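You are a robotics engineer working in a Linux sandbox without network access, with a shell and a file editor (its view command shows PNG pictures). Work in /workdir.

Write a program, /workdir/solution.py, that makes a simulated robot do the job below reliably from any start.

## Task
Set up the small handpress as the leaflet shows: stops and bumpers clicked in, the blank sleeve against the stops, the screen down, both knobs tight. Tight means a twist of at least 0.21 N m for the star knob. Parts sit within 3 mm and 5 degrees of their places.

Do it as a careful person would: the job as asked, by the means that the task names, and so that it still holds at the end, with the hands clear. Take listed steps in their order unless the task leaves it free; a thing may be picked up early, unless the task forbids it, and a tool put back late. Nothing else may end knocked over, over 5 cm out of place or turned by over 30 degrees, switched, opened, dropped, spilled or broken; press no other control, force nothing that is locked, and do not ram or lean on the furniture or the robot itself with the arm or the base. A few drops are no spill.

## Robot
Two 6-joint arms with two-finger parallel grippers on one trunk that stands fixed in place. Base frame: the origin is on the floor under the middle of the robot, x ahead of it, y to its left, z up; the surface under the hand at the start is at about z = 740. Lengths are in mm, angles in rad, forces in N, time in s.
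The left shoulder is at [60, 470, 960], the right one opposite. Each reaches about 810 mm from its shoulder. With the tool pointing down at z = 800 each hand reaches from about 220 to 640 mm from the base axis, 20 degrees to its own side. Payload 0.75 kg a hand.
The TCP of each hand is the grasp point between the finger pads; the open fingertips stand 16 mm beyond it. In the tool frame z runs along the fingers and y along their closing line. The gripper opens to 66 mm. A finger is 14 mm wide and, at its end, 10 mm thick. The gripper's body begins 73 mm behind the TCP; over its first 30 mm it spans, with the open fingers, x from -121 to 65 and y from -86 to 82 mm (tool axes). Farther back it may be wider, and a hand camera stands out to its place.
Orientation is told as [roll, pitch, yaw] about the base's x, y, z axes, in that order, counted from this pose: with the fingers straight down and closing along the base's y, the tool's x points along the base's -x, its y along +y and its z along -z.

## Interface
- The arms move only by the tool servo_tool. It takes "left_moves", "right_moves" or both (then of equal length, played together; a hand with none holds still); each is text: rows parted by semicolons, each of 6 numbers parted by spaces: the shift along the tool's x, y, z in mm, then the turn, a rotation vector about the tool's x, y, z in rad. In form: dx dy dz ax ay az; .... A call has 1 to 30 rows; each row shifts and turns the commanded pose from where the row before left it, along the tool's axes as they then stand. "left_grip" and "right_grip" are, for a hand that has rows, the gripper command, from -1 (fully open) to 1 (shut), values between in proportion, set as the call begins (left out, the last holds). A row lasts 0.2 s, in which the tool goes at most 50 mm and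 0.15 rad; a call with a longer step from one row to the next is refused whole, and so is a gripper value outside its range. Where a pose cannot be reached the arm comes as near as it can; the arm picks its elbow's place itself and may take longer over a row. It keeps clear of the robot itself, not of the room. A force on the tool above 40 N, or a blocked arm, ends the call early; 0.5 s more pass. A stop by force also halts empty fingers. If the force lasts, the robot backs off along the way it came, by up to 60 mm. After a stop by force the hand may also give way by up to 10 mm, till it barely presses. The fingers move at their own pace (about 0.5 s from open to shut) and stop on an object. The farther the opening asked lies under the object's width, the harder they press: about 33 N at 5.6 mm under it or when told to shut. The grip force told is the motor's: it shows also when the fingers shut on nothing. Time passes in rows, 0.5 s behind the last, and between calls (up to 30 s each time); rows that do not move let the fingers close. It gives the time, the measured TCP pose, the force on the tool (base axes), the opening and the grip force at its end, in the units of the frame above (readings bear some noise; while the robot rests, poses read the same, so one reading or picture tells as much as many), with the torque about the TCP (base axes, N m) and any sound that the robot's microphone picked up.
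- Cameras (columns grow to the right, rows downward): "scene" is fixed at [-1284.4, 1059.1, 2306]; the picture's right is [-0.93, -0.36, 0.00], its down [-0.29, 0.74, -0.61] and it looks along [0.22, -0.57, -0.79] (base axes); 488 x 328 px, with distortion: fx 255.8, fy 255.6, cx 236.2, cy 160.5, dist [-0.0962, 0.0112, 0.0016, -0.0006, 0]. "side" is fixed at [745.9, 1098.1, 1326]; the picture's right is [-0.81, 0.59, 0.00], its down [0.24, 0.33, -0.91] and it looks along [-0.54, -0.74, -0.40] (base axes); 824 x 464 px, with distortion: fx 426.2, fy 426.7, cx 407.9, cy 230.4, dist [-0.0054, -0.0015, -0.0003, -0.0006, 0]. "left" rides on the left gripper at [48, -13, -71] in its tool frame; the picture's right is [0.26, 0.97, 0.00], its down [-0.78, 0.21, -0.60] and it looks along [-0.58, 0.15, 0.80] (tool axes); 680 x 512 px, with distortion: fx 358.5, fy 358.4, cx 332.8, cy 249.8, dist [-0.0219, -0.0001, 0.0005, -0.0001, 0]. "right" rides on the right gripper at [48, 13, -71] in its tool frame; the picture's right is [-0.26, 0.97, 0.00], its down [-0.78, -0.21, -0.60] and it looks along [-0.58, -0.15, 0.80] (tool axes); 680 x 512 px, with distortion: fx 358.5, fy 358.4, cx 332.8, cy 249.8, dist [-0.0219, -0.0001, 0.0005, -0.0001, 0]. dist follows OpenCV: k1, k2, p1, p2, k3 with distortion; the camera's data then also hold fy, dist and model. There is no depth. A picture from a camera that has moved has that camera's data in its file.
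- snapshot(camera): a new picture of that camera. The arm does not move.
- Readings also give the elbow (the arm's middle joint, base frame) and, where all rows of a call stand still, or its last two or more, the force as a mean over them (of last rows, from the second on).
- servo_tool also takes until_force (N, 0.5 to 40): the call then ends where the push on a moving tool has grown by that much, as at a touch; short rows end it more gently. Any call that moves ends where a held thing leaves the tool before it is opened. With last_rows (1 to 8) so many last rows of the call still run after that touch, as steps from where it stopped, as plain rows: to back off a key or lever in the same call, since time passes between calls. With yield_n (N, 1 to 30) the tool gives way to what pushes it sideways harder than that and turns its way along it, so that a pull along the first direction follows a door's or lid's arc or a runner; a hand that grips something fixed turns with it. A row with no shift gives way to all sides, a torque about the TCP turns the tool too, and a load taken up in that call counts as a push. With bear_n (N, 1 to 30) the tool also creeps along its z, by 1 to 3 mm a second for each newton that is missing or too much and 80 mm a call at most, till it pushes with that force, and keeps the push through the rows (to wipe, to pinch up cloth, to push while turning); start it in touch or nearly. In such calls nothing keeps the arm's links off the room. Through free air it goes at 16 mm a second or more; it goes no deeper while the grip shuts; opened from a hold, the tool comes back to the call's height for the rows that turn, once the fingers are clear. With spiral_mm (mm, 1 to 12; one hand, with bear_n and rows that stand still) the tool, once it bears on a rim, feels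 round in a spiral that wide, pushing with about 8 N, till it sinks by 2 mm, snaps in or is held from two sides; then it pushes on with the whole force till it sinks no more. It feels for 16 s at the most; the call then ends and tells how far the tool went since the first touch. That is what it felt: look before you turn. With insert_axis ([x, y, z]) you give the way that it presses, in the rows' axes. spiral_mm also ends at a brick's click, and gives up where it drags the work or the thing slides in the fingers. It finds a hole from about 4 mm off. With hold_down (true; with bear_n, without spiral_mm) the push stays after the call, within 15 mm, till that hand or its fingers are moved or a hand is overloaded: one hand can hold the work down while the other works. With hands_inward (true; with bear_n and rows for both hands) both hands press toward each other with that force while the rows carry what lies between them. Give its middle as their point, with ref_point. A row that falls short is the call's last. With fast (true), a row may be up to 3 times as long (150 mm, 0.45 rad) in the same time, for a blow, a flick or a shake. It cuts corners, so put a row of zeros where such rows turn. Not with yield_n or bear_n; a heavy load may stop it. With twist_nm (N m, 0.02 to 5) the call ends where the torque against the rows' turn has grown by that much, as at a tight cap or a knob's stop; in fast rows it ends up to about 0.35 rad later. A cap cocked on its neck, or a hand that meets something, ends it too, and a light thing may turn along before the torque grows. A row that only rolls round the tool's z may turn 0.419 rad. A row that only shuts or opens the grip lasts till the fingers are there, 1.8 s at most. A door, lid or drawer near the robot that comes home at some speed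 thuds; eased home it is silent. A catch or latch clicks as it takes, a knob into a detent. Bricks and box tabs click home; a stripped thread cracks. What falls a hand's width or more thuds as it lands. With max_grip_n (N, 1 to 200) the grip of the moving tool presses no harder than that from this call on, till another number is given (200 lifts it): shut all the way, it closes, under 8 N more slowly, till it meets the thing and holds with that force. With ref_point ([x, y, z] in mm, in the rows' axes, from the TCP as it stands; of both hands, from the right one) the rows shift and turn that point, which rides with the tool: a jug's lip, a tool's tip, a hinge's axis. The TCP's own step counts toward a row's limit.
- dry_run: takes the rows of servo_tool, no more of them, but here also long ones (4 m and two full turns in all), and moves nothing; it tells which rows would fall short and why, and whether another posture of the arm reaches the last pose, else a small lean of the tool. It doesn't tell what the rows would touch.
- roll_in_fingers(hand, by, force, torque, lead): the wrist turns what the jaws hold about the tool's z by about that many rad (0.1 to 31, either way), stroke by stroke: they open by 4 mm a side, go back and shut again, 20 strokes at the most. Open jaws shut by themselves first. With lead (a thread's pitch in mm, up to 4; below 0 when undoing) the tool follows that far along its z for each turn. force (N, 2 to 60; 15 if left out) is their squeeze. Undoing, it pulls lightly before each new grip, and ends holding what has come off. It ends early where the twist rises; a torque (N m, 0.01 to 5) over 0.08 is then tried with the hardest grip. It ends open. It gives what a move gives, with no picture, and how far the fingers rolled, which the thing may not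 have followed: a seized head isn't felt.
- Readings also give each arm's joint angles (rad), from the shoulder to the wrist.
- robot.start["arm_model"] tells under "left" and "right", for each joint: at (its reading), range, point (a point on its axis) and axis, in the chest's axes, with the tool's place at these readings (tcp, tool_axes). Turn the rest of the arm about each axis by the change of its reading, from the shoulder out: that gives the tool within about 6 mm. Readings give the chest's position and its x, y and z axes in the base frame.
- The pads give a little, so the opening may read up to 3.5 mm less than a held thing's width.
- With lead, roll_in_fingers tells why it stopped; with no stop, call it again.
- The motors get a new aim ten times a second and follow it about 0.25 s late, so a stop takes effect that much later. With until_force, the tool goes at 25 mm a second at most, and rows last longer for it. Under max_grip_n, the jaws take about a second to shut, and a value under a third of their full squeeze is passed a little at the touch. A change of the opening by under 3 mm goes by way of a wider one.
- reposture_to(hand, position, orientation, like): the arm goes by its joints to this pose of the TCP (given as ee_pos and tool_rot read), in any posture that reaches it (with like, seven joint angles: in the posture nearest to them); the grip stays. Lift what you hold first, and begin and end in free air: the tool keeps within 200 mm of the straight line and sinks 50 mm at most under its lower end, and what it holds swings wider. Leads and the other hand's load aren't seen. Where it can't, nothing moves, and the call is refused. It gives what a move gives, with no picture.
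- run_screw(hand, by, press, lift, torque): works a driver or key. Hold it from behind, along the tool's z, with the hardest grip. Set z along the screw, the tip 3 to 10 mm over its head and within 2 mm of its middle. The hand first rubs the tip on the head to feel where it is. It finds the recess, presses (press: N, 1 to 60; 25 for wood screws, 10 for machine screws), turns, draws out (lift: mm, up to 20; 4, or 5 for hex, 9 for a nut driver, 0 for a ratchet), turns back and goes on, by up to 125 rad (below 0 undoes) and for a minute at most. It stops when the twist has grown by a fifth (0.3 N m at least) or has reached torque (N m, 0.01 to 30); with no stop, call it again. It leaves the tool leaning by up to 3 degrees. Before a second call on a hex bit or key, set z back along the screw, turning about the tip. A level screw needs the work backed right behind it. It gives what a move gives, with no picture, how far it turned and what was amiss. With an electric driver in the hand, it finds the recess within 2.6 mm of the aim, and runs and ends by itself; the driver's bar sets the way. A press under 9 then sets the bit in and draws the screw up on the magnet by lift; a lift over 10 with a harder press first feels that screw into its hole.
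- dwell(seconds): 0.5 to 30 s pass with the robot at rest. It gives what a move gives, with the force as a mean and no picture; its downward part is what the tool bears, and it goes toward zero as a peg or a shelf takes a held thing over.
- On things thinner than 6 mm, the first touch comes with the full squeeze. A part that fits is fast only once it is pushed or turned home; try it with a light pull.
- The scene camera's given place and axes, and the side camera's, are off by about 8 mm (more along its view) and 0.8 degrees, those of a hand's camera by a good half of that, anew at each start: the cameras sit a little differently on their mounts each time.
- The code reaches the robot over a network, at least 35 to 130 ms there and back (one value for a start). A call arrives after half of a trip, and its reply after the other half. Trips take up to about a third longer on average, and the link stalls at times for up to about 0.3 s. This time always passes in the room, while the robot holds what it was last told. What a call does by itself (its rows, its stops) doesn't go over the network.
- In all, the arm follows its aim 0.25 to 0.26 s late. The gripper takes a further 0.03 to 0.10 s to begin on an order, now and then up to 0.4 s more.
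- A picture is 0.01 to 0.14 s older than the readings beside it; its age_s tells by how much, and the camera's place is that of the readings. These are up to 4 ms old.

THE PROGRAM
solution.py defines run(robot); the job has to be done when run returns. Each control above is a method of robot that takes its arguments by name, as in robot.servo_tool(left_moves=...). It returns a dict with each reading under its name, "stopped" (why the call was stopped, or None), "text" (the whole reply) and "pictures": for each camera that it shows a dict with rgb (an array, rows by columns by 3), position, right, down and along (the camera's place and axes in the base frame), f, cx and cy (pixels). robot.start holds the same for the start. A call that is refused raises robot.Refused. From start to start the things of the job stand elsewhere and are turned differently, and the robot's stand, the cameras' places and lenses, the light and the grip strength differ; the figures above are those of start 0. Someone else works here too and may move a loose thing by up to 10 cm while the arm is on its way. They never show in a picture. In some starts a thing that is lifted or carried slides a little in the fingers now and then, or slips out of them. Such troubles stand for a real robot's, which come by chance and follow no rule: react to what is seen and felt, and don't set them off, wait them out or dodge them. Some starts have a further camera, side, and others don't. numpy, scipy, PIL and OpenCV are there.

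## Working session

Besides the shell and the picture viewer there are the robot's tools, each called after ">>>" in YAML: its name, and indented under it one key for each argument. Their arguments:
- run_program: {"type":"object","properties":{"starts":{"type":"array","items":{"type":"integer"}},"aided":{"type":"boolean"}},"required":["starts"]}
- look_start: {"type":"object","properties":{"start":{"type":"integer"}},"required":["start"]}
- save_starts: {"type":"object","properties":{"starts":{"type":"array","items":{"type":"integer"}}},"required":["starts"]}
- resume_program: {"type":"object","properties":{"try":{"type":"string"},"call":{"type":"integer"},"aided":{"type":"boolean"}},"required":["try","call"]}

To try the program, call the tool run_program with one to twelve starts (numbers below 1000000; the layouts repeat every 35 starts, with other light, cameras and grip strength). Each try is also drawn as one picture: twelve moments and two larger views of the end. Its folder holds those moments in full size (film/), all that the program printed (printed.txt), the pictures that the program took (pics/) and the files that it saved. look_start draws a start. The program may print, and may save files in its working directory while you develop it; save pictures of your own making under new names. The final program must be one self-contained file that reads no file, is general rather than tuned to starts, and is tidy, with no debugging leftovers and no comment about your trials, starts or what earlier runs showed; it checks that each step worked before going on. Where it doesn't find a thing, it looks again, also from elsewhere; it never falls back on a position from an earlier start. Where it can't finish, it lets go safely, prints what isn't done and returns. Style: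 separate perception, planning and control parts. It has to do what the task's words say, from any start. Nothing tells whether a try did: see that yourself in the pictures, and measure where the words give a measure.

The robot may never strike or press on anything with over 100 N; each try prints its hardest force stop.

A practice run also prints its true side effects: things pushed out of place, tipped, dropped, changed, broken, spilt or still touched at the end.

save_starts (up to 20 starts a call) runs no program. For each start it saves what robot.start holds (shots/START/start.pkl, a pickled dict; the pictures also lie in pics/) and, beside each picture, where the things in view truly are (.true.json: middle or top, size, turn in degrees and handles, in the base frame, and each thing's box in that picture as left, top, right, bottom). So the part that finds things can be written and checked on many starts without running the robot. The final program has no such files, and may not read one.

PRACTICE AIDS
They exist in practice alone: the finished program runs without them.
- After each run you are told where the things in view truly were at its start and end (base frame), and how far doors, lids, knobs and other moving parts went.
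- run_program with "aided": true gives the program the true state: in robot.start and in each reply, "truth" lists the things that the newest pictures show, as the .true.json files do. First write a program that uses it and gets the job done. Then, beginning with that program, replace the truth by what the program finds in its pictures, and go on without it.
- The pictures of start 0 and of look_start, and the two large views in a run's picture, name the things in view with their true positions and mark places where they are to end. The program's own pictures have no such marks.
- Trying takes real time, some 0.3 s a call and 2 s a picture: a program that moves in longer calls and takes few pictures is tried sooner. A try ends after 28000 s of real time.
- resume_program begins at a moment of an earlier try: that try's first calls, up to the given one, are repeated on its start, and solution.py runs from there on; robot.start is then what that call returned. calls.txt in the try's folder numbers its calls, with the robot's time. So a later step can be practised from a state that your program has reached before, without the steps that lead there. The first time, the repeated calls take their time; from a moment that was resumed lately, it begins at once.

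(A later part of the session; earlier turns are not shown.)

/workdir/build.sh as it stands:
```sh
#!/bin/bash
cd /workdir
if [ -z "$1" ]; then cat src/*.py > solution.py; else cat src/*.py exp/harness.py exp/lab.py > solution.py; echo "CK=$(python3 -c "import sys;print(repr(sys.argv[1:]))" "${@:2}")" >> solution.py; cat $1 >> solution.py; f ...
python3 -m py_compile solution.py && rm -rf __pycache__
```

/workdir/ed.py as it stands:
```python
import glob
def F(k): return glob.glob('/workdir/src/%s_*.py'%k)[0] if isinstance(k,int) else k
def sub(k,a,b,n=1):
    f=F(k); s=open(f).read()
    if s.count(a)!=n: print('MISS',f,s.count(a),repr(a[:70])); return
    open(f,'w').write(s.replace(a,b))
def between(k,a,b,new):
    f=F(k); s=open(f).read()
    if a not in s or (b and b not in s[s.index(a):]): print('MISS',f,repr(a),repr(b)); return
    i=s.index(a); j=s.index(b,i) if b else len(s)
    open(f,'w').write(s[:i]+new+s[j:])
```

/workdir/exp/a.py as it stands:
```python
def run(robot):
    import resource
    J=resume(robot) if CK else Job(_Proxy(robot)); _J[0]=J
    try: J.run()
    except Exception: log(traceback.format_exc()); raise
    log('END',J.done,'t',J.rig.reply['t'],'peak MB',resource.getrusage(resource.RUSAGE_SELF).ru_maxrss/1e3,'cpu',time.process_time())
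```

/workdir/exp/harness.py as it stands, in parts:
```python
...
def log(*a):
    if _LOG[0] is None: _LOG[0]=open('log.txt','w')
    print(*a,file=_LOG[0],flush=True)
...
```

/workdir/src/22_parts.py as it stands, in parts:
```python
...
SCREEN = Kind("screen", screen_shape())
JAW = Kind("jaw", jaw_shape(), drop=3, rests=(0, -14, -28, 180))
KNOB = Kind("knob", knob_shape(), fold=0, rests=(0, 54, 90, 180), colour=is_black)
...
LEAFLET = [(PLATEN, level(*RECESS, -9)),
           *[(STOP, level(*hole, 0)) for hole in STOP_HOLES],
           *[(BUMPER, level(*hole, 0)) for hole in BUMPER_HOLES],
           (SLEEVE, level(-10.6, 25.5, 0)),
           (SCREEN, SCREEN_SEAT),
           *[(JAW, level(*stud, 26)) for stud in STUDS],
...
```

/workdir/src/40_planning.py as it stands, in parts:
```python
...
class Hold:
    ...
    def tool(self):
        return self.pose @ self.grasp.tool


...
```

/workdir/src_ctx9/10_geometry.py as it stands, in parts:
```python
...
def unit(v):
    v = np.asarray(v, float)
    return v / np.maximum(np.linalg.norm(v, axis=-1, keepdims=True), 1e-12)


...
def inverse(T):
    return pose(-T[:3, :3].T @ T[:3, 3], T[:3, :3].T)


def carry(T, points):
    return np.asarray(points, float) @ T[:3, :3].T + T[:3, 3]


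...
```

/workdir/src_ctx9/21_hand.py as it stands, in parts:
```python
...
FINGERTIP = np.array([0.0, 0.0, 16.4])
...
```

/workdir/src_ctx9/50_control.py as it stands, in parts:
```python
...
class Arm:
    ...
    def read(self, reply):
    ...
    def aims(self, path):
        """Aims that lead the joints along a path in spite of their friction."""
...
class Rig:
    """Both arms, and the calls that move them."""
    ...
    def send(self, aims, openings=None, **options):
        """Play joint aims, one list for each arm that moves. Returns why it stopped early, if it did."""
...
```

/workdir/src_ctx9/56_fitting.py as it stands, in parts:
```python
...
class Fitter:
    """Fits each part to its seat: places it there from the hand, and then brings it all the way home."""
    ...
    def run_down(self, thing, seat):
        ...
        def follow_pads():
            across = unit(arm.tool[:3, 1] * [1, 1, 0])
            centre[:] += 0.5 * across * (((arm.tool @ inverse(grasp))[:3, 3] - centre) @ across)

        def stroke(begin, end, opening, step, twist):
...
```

```bash
cd /workdir; awk '/CHECKPOINT s8 /{p=1} p' runs/053_start86/log.txt | sed 's/  */ /g; s/\[ /[/g; s/ \]/]/g' | grep -v "^ tap" | cut -c1-130 | head -230
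```

```text
CHECKPOINT s8 725 1182.8
leg jaw [344.17 -339.36 753.61] 3.8 staged t 1183
 reach jaw right tilt -5 66.0 [-0.24 -0.18 -0.17 0.01 -0.04 -0.69] 0.66 0.56
 inhand [-0.87 -0.43 -0.57 -0.09 -10.2 -0.9] 0.45 open 40.9
leg jaw [346.34 -339.11 788.61] 3.5 held staged t 1200
 inhand [-0.54 -0.66 5.02 -0.04 4.12 0.06] 0.32 open 40.9
 bed [-0.81 1.69 -1.39 0.16 0.07 -0.02] 0.68
 set [-1.58 -0.02 -0.19 0. -0.08 -0.11]
leg jaw [346.69 -39.94 796.67] 1.1 t 1222
 reach jaw left tilt 35 66.0 [-0.28 -3.39 0.19 -0.3 -0.04 -0.01] 0.78 0.61
 inhand [-2.03 -0. -1.08 -0.13 0.28 0.03] 0.55 open 40.6
leg jaw [350.17 -41.46 824.55] 0.5 held t 1237
 inhand [0.08 -0.01 0.1 -0.09 -0.46 0.25] 0.66 open 40.6
 bed [-0.66 -0.86 0.32 0. -0.01 -0.16] 0.50
 found jaw left 1 [-0.27 1. -6.56] 1.65 [0.77 0.11 -0.63]
 jaw left 1.281124642295822 [1.43 -0.48 1.28 -0.09 1.03 0.4]
 bed [0.87 0.11 0.1 -0.15 -0.05 0.09] 0.72
 recognise jaw 0.76 [0.22 1.31 -1.3 0.09 -1.03 0.63]
 miss jaw [0.94 0.41 -0.03 0.14 0.05 0.94]
CHECKPOINT s9 775 1271.0
leg jaw [678.19 -311.47 745.23] inf t 1271
 recognise jaw 0.59 [0.39 0.1 1.71 -0. 0.01 0.19]
leg jaw [678.58 -311.37 746.93] inf t 1281
 reach tray right tilt 5 50.0 [-0.15 0.41 0.19 0.29 -0.13 0.08] 0.65 0.57
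 drag [-4.2 -0.64 -0.12] [-5.52 0.19 0.04]
 drag [-9.45 -1.17 0.07] [-6.62 0.54 0.02]
 drag [-14.83 -0.76 0.09] [-7.67 0.77 -0.01]
 drag [-22.35 0.21 -0.09] [-7.86 0.71 0.02]
 drag [-31.12 0.6 0.14] [-7.55 0.53 -0.03]
 drag [-36.44 0.7 0.1] [-7.79 0.32 -0.06]
 drag [-39.3 0.59 0.38] [-7.75 0.14 -0.17]
 recognise tray 0.73 [0.52 -1.07 0.81 -0.08 0.1 -0.25]
tray [-41. 0. 0.] [-39.01 0.83 0.79] [-38.64 0.17 0.19]
 recognise jaw 0.59 [0.57 -0.1 -0.72 -0.01 0.02 0.27]
leg jaw [679.15 -311.46 746.22] 4.8 staged t 1317
 reach jaw right tilt 5 66.0 [0.51 0.57 -0.19 -0.05 0.12 -0.18] 0.66 0.64
 inhand [-0.12 -0.15 -0.08 0.11 1.77 0.65] 0.65 open 41.0
leg jaw [677.22 -311.47 770.63] 4.5 held staged t 1328
 inhand [0. -0.41 0.05 -0.21 -0.16 -0.13] 0.71 open 41.0
 bed [-0.64 0.99 0.22 0.15 0.03 0.24] 0.50
 set [0.66 -0.2 -0.05 0.18 -0.27 0.25]
leg jaw [463.76 -41.61 797.3] 2.0 t 1341
 reach jaw right tilt 50 66.0 [-1.97 1.54 0.21 0.4 -0.05 -0.26] 0.79 0.74
 inhand [0.14 -0.2 0.04 -0.16 -0.8 0.36] 0.58 open 40.6
leg jaw [461.68 -39.35 828.75] 1.1 held t 1355
 inhand [-0.06 -0.15 -0.02 -0.14 0.86 0.1] 0.65 open 40.6
 bed [-1.03 0.6 0.84 -0.09 -0.07 -0.41] 0.38
SETBACK Failure('the jaw does not go in') t 1412 877 
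 recognise bed 0.75 [1.09 -1.04 1.47 -0.34 -0. -0.21]
 bed [0.12 -0.96 -0.36 -0.13 -0.03 0.13] 0.79
leg jaw [334.86 -462.07 991.05] 1.1 held t 1428
 inhand [-0.07 -0.02 -0.02 -0.07 0.11 -0.24] 0.65 open 40.6
 bed [1.23 1.89 -0.32 0.06 -0.05 0.01] 0.51
 found jaw right 3 [0.53 -0.77 -5.43] -0.44 [0.93 -0.06 -0.36]
 jaw left 1.1135086419008076 [0.72 -0.56 1.11 0.89 1.23 -0.66]
 bed [-2.6 -0.11 -0.6 -0.01 0.06 0.01] 0.67
 recognise jaw 0.71 [-3.95 -0.25 -1.47 -0.91 -1.22 -0.5]
 miss jaw [-0.68 -0.7 0.37 -0. -0.05 -1.18]
CHECKPOINT s10 914 1473.2
leg knob [375.14 -259.83 749.2] 3.5 staged t 1473
 reach knob right tilt 0 61.5 [0.02 0.92 -0.02 -0.05 0.05 -0.42] 0.65 0.66
 inhand [-0.01 -0.33 -0.05 -0.25 -0.36 -0.3] 0.67 open 30.4
leg knob [380.45 -256.12 783.29] 3.3 held staged t 1487
 inhand [-0.05 -0.04 0.01 -0.01 -0.17 0.26] 0.72 open 30.4
 bed [0.52 0.03 -0.74 0.08 0.01 -0.09] 0.62
 set [0.87 0.75 -0.1 0.21 0.09 0.3]
leg knob [384.16 -40.87 796.73] 1.2 t 1499
 reach knob left tilt 30 61.5 [0.62 -0.84 0.11 0. -0. -0.06] 0.72 0.42
 inhand [-1.54 0.05 -0.85 -0.11 -0.21 0.35] 0.48 open 29.7
leg knob [385.91 -40.85 823.28] 0.8 held t 1518
 inhand [0.06 -0.01 0.01 0.2 -0.2 0.01] 0.56 open 29.7
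 bed [-0.34 -0.72 0.25 0.02 -0. -0.02] 0.46
 stud [0.82 0.49 0.01 -0.09 -0.1 0.74] 0.58
 tied? [-0.24 0.11 -0.18]
 found knob left 0 [-1.02 -0.34 -2.03] 0.00 [0.72 -0.06 -0.69]
 bed [0.67 0.41 -0.27 -0.2 -0.03 0.05] 0.67
 recognise knob 0.73 [0.69 0.43 -1.27 0.21 0.26 0.58]
 miss knob [0.05 -0.46 5.6 -0.42 0.78 0.]
 reach knob left tilt 45 61.5 [-0.83 -0.35 0.06 0.02 -0.08 0.21] 0.70 0.49
 strokes 45.0 115.0
 stroke 115 [582.7 81.78 809.94] 
 stroke 115 [582.85 81.86 809.62] 
 stroke 115 [583.11 81.79 809.3] 
 stroke 115 [583.28 81.73 808.98] 
 stroke 115 [582.89 81.82 808.66] 
 stroke 115 [583.09 82.05 808.34] 
 stroke 115 [582.95 82.29 808.02] 
 stroke 115 [582.96 82.34 807.7] 
 stroke 115 [583.08 82.45 807.38] 
 stroke 115 [583.3 82.27 807.06] 
 stroke 115 [583.38 82.16 806.75] 
 stroke 115 [583.44 81.97 806.43] 
 stroke 115 [583.5 81.96 806.11] 
 stroke 115 [583.35 82.04 805.79] 
 stroke 115 [583.28 82.32 805.47] 
 stroke 115 [583.41 82.14 805.15] 
 stroke 115 [583.51 82. 804.83] 
 stroke 115 [583.46 81.81 804.59] 
 stroke 115 [583.58 81.75 804.59] 
 stroke 4 [583.66 81.54 804.59] stopped in row 3 (left hand): the torque grew by the amount asked; the commanded pose is now the m
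 stroke 28 [583.57 81.5 804.59] stopped in row 28 (left hand): the torque grew by the amount asked; the commanded pose is now the 
 stroke 1 [583.67 82.08 804.59] stopped in row 3 (left hand): the torque grew by the amount asked; the commanded pose is now the m
 bed [0.54 0.13 0.11 0. -0. 0.] 0.67
 recognise knob 0.81 [0.34 0.49 -0.31 -0.18 -0.05 8.86]
 miss knob [0.37 -0.33 -0.42 0. -0.02 0.]
CHECKPOINT s11 1070 1840.2
leg knob [366.85 -313.68 749.7] 2.4 t 1840
 reach knob right tilt 45 61.5 [-0.96 2.84 0.14 0.08 -0. 0.64] 0.63 0.47
 inhand [1.07 -0.4 -0.99 -0.08 -0.88 0.04] 0.43 open 29.8
leg knob [364.14 -313.28 780.22] 1.1 held t 1860
 inhand [0.11 -0.12 0.06 0.18 -0.12 -0.24] 0.54 open 29.8
 bed [-0.13 -0.08 0.13 0.18 0.03 0.33] 0.27
 stud [-1.03 3.61 0.01 0.15 -0.19 -0.63] 0.46
 tied? [-8.32 8.41 -0.46]
 tied? [0.03 -0.2 -0.04]
 found knob right 1 [1.31 -2. -2.11] -0.15 [0.45 0.75 -0.49]
 bed [-1.28 1.11 0.16 0.18 0.03 0.21] 0.72
 recognise knob 0.71 [-2.43 0.81 -0.89 -0.01 0.01 -1.89]
 miss knob [0.36 0.43 5.7 0. -1.28 0.]
 reach knob right tilt 50 61.5 [-0.11 4.59 0.15 0.04 -0.04 3.01] 0.58 0.29
 strokes 50.0 80.0
 stroke 81 [586.15 -9.46 810.66] 
 stroke 81 [585.92 -11.16 810.44] 
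 stroke 80 [585.38 -12.86 810.21] 
 stroke 80 [584.68 -14.04 809.99] 
 stroke 81 [584.01 -15.34 809.77] 
 stroke 80 [583.2 -16.41 809.54] 
 stroke 80 [582.57 -16.88 809.32] 
 stroke 80 [582.28 -17.2 809.1] 
 stroke 80 [581.91 -17.54 808.88] 
 stroke 81 [581.38 -17.88 808.65] 
 stroke 80 [580.92 -18.46 808.43] 
 stroke 80 [580.56 -18.86 808.21] 
 stroke 80 [580.18 -19.08 807.98] 
 stroke 80 [579.85 -19.33 807.76] 
 stroke 80 [579.38 -19.91 807.54] 
 stroke 80 [579.02 -20.4 807.31] 
 stroke 81 [578.63 -20.71 807.09] 
 stroke 80 [578.3 -21.48 806.87] 
 stroke 80 [577.88 -22.28 806.64] 
 stroke 80 [577.33 -22.97 806.42] 
 stroke 80 [576.81 -23.57 806.2] 
 stroke 80 [576.34 -23.93 805.98] 
 stroke 80 [575.9 -24.14 805.75] 
 stroke 80 [575.52 -24.8 805.53] 
 stroke 80 [575.01 -25.41 805.31] 
 stroke 31 [574.39 -25.21 805.22] stopped in row 6 (right hand): the torque grew by the amount asked; the commanded pose is now th
 stroke 16 [574.1 -25.07 805.17] stopped in row 17 (right hand): the torque grew by the amount asked; the commanded pose is now th
 stroke 17 [574.08 -25.17 805.13] stopped in row 17 (right hand): the torque grew by the amount asked; the commanded pose is now t
 bed [-0.22 -0.1 -0.12 -0. 0.02 0.31] 0.06
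 recognise knob 0.64 [-0.75 -2.54 0.43 -0. 0. 36.38]
 miss knob [-13.36 -15.63 0.53 -0. 0.02 0.]
SETBACK Failure('the knob does not get tight') t 2222 1247 
 recognise bed 0.18 [-2.64 -1.77 -2.54 0. 0.04 0.14]
 search bed 0.75 [435. -3. 772.] t1 y-1
 bed [0.19 -0.56 -0.03 -0.34 -0.01 0.1] 0.82
 bed [0.54 -0.84 -0.65 0.3 -0.03 0.1] 0.52
 recognise knob 0.74 [1.07 -2.04 -0.51 -0. -0. 58.78]
 miss knob [0.04 0.6 -0.46 0.04 0.04 0.]
 reach knob right tilt 45 61.5 [-1.61 5.74 0.2 0.11 -0.02 0.62] 0.59 0.47
 strokes 45.0 90.0
 stroke 10 [572.98 -24.07 805.5] stopped in row 3 (right hand): the torque grew by the amount asked; the commanded pose is now the
 stroke 1 [573.58 -24.32 805.5] stopped in row 3 (right hand): the torque grew by the amount asked; the commanded pose is now the 
 stroke 1 [573.49 -24.28 805.5] stopped in row 3 (right hand): the torque grew by the amount asked; the commanded pose is now the 
 bed [-1.93 1.87 0.68 -0.03 -0. 0.11] 0.68
 recognise knob 0.66 [-1.01 -4.66 0.03 -0.04 -0.05 37.16]
 miss knob [0.03 -0.74 -0.67 0.05 -0. -0.]
CHECKPOINT s12 1296 2303.1
leg squeegee [562.48 -294.04 752.44] 0.5 t 2303
 reach squeegee right tilt -5 48.0 [1.01 0.9 -0.04 0.08 -0.19 0.83] 0.57 0.34
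 inhand [-1.92 -0.12 -1.18 -0.18 -2.58 0.01] 0.65 open 17.1
leg squeegee [559.93 -290.93 783.26] 0.2 held t 2317
 inhand [-1.45 0.23 0.71 0.7 -1.22 -0.76] 0.51 open 17.1
 bed [0.16 -0.65 -0.85 0.06 0.01 -0.41] 0.76
 bed [0.64 -0.99 0.86 0.07 0.03 0.08] 0.68
 anchor [0.17 -0.05 0.97 -0.11 -0.03 -0.06]
 anchor [-0.14 0.75 -0.24 -0.04 -0.02 -0.07]
 watched 2 [-1.79 -1.08 -1.69 -0.07 2.39 -0.01] 0.58
 found squeegee right 1 [-0.57 0.6 -6.63] 0.22 [0.25 -0.06 -0.97]
 squeegee left 0.6448304157313487
 bed [-1.1 1.47 -1.55 -0.05 -0.08 -0.13] 0.86
 recognise squeegee 0.73 [-0.61 0.98 -2.75 0. 0.03 -0.68]
 miss squeegee [1.17 0.47 -0.53 -0.23 -0.71 -0.04]
END 13 t 2364.4 peak MB 442.104 cpu 276.551322725
```

```bash
cd /workdir; cp -r src src_ctx10; python3 - <<'E'
from ed import *
sub(56,'''            across = unit(arm.tool[:3, 1] * [1, 1, 0])
            centre[:] += 0.5 * across * (((arm.tool @ inverse(grasp))[:3, 3] - centre) @ across)
''','''            """The fingers feel where the knob is; but stay near where it was seen, so as not to walk the bed away."""
            across = unit(arm.tool[:3, 1] * [1, 1, 0])
            centre[:] += 0.5 * across * (((arm.tool @ inverse(grasp))[:3, 3] - centre) @ across)
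            centre[:2] += 0.12 * (thing.place - centre)[:2]
''')
E
cat > exp/k1.py <<'E'
LEAFLET[:]=[s for s in LEAFLET if s[0] in (SCREEN,JAW,KNOB)]
_on=[False]
def _tell(rig,tag):
    r=rig.robot._r.snapshot(camera='scene'); T=r.get('truth') or []
    bed=[t for t in T if t['name']=='press bed']; 
    if not bed: log('T',tag,'no bed'); return
    b=bed[0]; out='T %-8s bed %.1f %.1f %.2f'%(tag,b['centre'][0],b['centre'][1],b['yaw'])
    for t in T:
        if t['name'] in('clamp jaw','sleeve screen') and np.linalg.norm(np.array(t['centre'][:2])-b['centre'][:2])<200 and t['centre'][2]>775:
            out+=' | %s z%.1f y%.1f t%.1f'%(t['name'][-3:],t['centre'][2],(t['yaw']-b['yaw']+90)%180-90,t.get('tilt',0))
    for t in T:
        if t['name']=='star knob' and t['centre'][2]>800: out+=' | k %.1f %.1f %.1f'%tuple(t['centre'])
    for a in rig.arms:
        if a.tool[2,3]<900: out+=' | tip %.1f %.1f %.1f o%.1f'%(*carry(a.tool,FINGERTIP),a.opening)
    log(out)
def _w(send):
    def f(rig,aims,openings=None,**k):
        r=send(rig,aims,openings,**k)
        if _on[0]: _tell(rig,('grip' if 'max_grip_n' in k else 'turn' if 'twist_nm' in k else 'move')+str(len(list(aims.values())[0])))
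        return r
    return f
Rig.send=_w(Rig.send)
def _f(g):
    def f(*a,**k):
        _on[0]=True
        try: return g(*a,**k)
        finally: _on[0]=False
    return f
Fitter.knob=_f(Fitter.knob); Fitter.run_down=_f(Fitter.run_down)
exec(open('/workdir/exp/a.py').read())
E
./build.sh exp/k1.py
```

```text
(no output)
```

>>> run_program:
  starts: [86,81]
  aided: true

```text
start 86: the program ran to its end; ended at 1567 s after 1072 calls; force stops 0; side effects: none; picture: runs/054_start86/film.png
truly, at the start (base frame, mm): press bed middle [472.0, 0.0, 761.0], turned -90.0 degrees; glass platen middle [444.0, 203.0, 762.0], turned -98.0 degrees; blank sleeve middle [462.0, -407.0, 759.0], turned 0.0 degrees; sleeve screen middle [496.0, 388.0, 768.0], turned 93.0 degrees; clamp jaw middle [334.0, -338.0, 752.0], turned -18.0 degrees; clamp jaw middle [669.0, -312.0, 744.0], turned -68.0 degrees; small squeegee middle [587.0, -295.0, 787.0], turned -90.0 degrees; register stop middle [331.0, -171.0, 746.0], turned 45.0 degrees; register stop middle [382.0, -205.0, 760.0], turned -90.0 degrees; register stop middle [467.0, -166.0, 746.0], turned 100.0 degrees; screen bumper middle [511.0, -160.0, 747.0], turned -103.0 degrees; screen bumper middle [581.0, -194.0, 755.0], turned -147.0 degrees; star knob middle [402.0, -262.0, 759.0], turned -165.0 degrees; star knob middle [394.0, -316.0, 759.0], turned 16.0 degrees; screen board middle [458.0, 299.0, 749.0], turned -98.0 degrees; fittings board middle [462.0, -310.0, 754.0], turned -90.0 degrees
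truly, at the end (base frame, mm): press bed middle [434.0, -1.0, 761.0], turned -88.0 degrees; glass platen middle [444.0, 203.0, 762.0], turned -98.0 degrees; blank sleeve middle [424.0, -406.0, 759.0], turned 0.0 degrees; sleeve screen middle [428.0, 24.0, 786.0], turned -88.0 degrees; clamp jaw middle [573.0, 77.0, 796.0], turned -86.0 degrees; clamp jaw middle [576.0, -18.0, 796.0], turned -88.0 degrees; small squeegee middle [549.0, -295.0, 787.0], turned -91.0 degrees; register stop middle [331.0, -171.0, 746.0], turned 45.0 degrees; register stop middle [345.0, -203.0, 760.0], turned -91.0 degrees; register stop middle [467.0, -166.0, 746.0], turned 100.0 degrees; screen bumper middle [511.0, -160.0, 747.0], turned -103.0 degrees; screen bumper middle [543.0, -194.0, 755.0], turned -148.0 degrees; star knob middle [570.0, 77.0, 816.0], turned -141.0 degrees; star knob middle [573.0, -19.0, 816.0], turned 69.0 degrees; fittings board middle [423.0, -309.0, 754.0], turned -91.0 degrees; screen board middle [458.0, 299.0, 749.0], turned -98.0 degrees
truly, parts that move: screen hinge turns from 0 (shut) to 65 (open) degrees: -0 at the start, -0 to -0 on the way, -0 at the end
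The press is set up.

start 81: the program ran to its end; ended at 1706 s after 1140 calls; force stops 1, the hardest at 40 N; side effects: none; picture: runs/054_start81/film.png
truly, at the start (base frame, mm): press bed middle [472.0, 0.0, 761.0], turned -90.0 degrees; glass platen middle [456.0, 231.0, 762.0], turned -95.0 degrees; blank sleeve middle [450.0, -434.0, 759.0], turned -7.0 degrees; sleeve screen middle [467.0, 370.0, 768.0], turned -95.0 degrees; clamp jaw middle [288.0, -361.0, 752.0], turned -60.0 degrees; clamp jaw middle [626.0, -394.0, 748.0], turned -80.0 degrees; small squeegee middle [588.0, -339.0, 787.0], turned -97.0 degrees; register stop middle [427.0, -159.0, 746.0], turned 131.0 degrees; register stop middle [445.0, -230.0, 760.0], turned -97.0 degrees; screen bumper middle [472.0, -155.0, 747.0], turned 61.0 degrees; screen bumper middle [574.0, -145.0, 747.0], turned 90.0 degrees; star knob middle [383.0, -283.0, 759.0], turned -97.0 degrees; star knob middle [375.0, -350.0, 759.0], turned -97.0 degrees; fittings board middle [462.0, -338.0, 754.0], turned -97.0 degrees; screen hinge middle [614.0, 25.0, 775.0], turned to -0.0 degrees (shut 0.0, open 65.0); screen board middle [464.0, 328.0, 749.0], turned -95.0 degrees
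truly, at the end (base frame, mm): press bed middle [435.0, 0.0, 761.0], turned -89.0 degrees; glass platen middle [456.0, 231.0, 762.0], turned -95.0 degrees; blank sleeve middle [435.0, -437.0, 759.0], turned -8.0 degrees; sleeve screen middle [429.0, 25.0, 786.0], turned -89.0 degrees; clamp jaw middle [578.0, -19.0, 796.0], turned -90.0 degrees; clamp jaw middle [575.0, 77.0, 796.0], turned -85.0 degrees; small squeegee middle [577.0, -345.0, 787.0], turned -99.0 degrees; register stop middle [436.0, -232.0, 760.0], turned -97.0 degrees; star knob middle [572.0, 76.0, 816.0], turned 0.0 degrees; star knob middle [574.0, -20.0, 816.0], turned -176.0 degrees; fittings board middle [450.0, -341.0, 754.0], turned -98.0 degrees; screen board middle [464.0, 328.0, 749.0], turned -95.0 degrees; green t-shirt middle [498.0, 637.0, 766.0]
truly, parts that move: screen hinge turns from 0 (shut) to 65 (open) degrees: -0 at the start, -0 to 1.4 on the way, -0 at the end
The press is set up.
```

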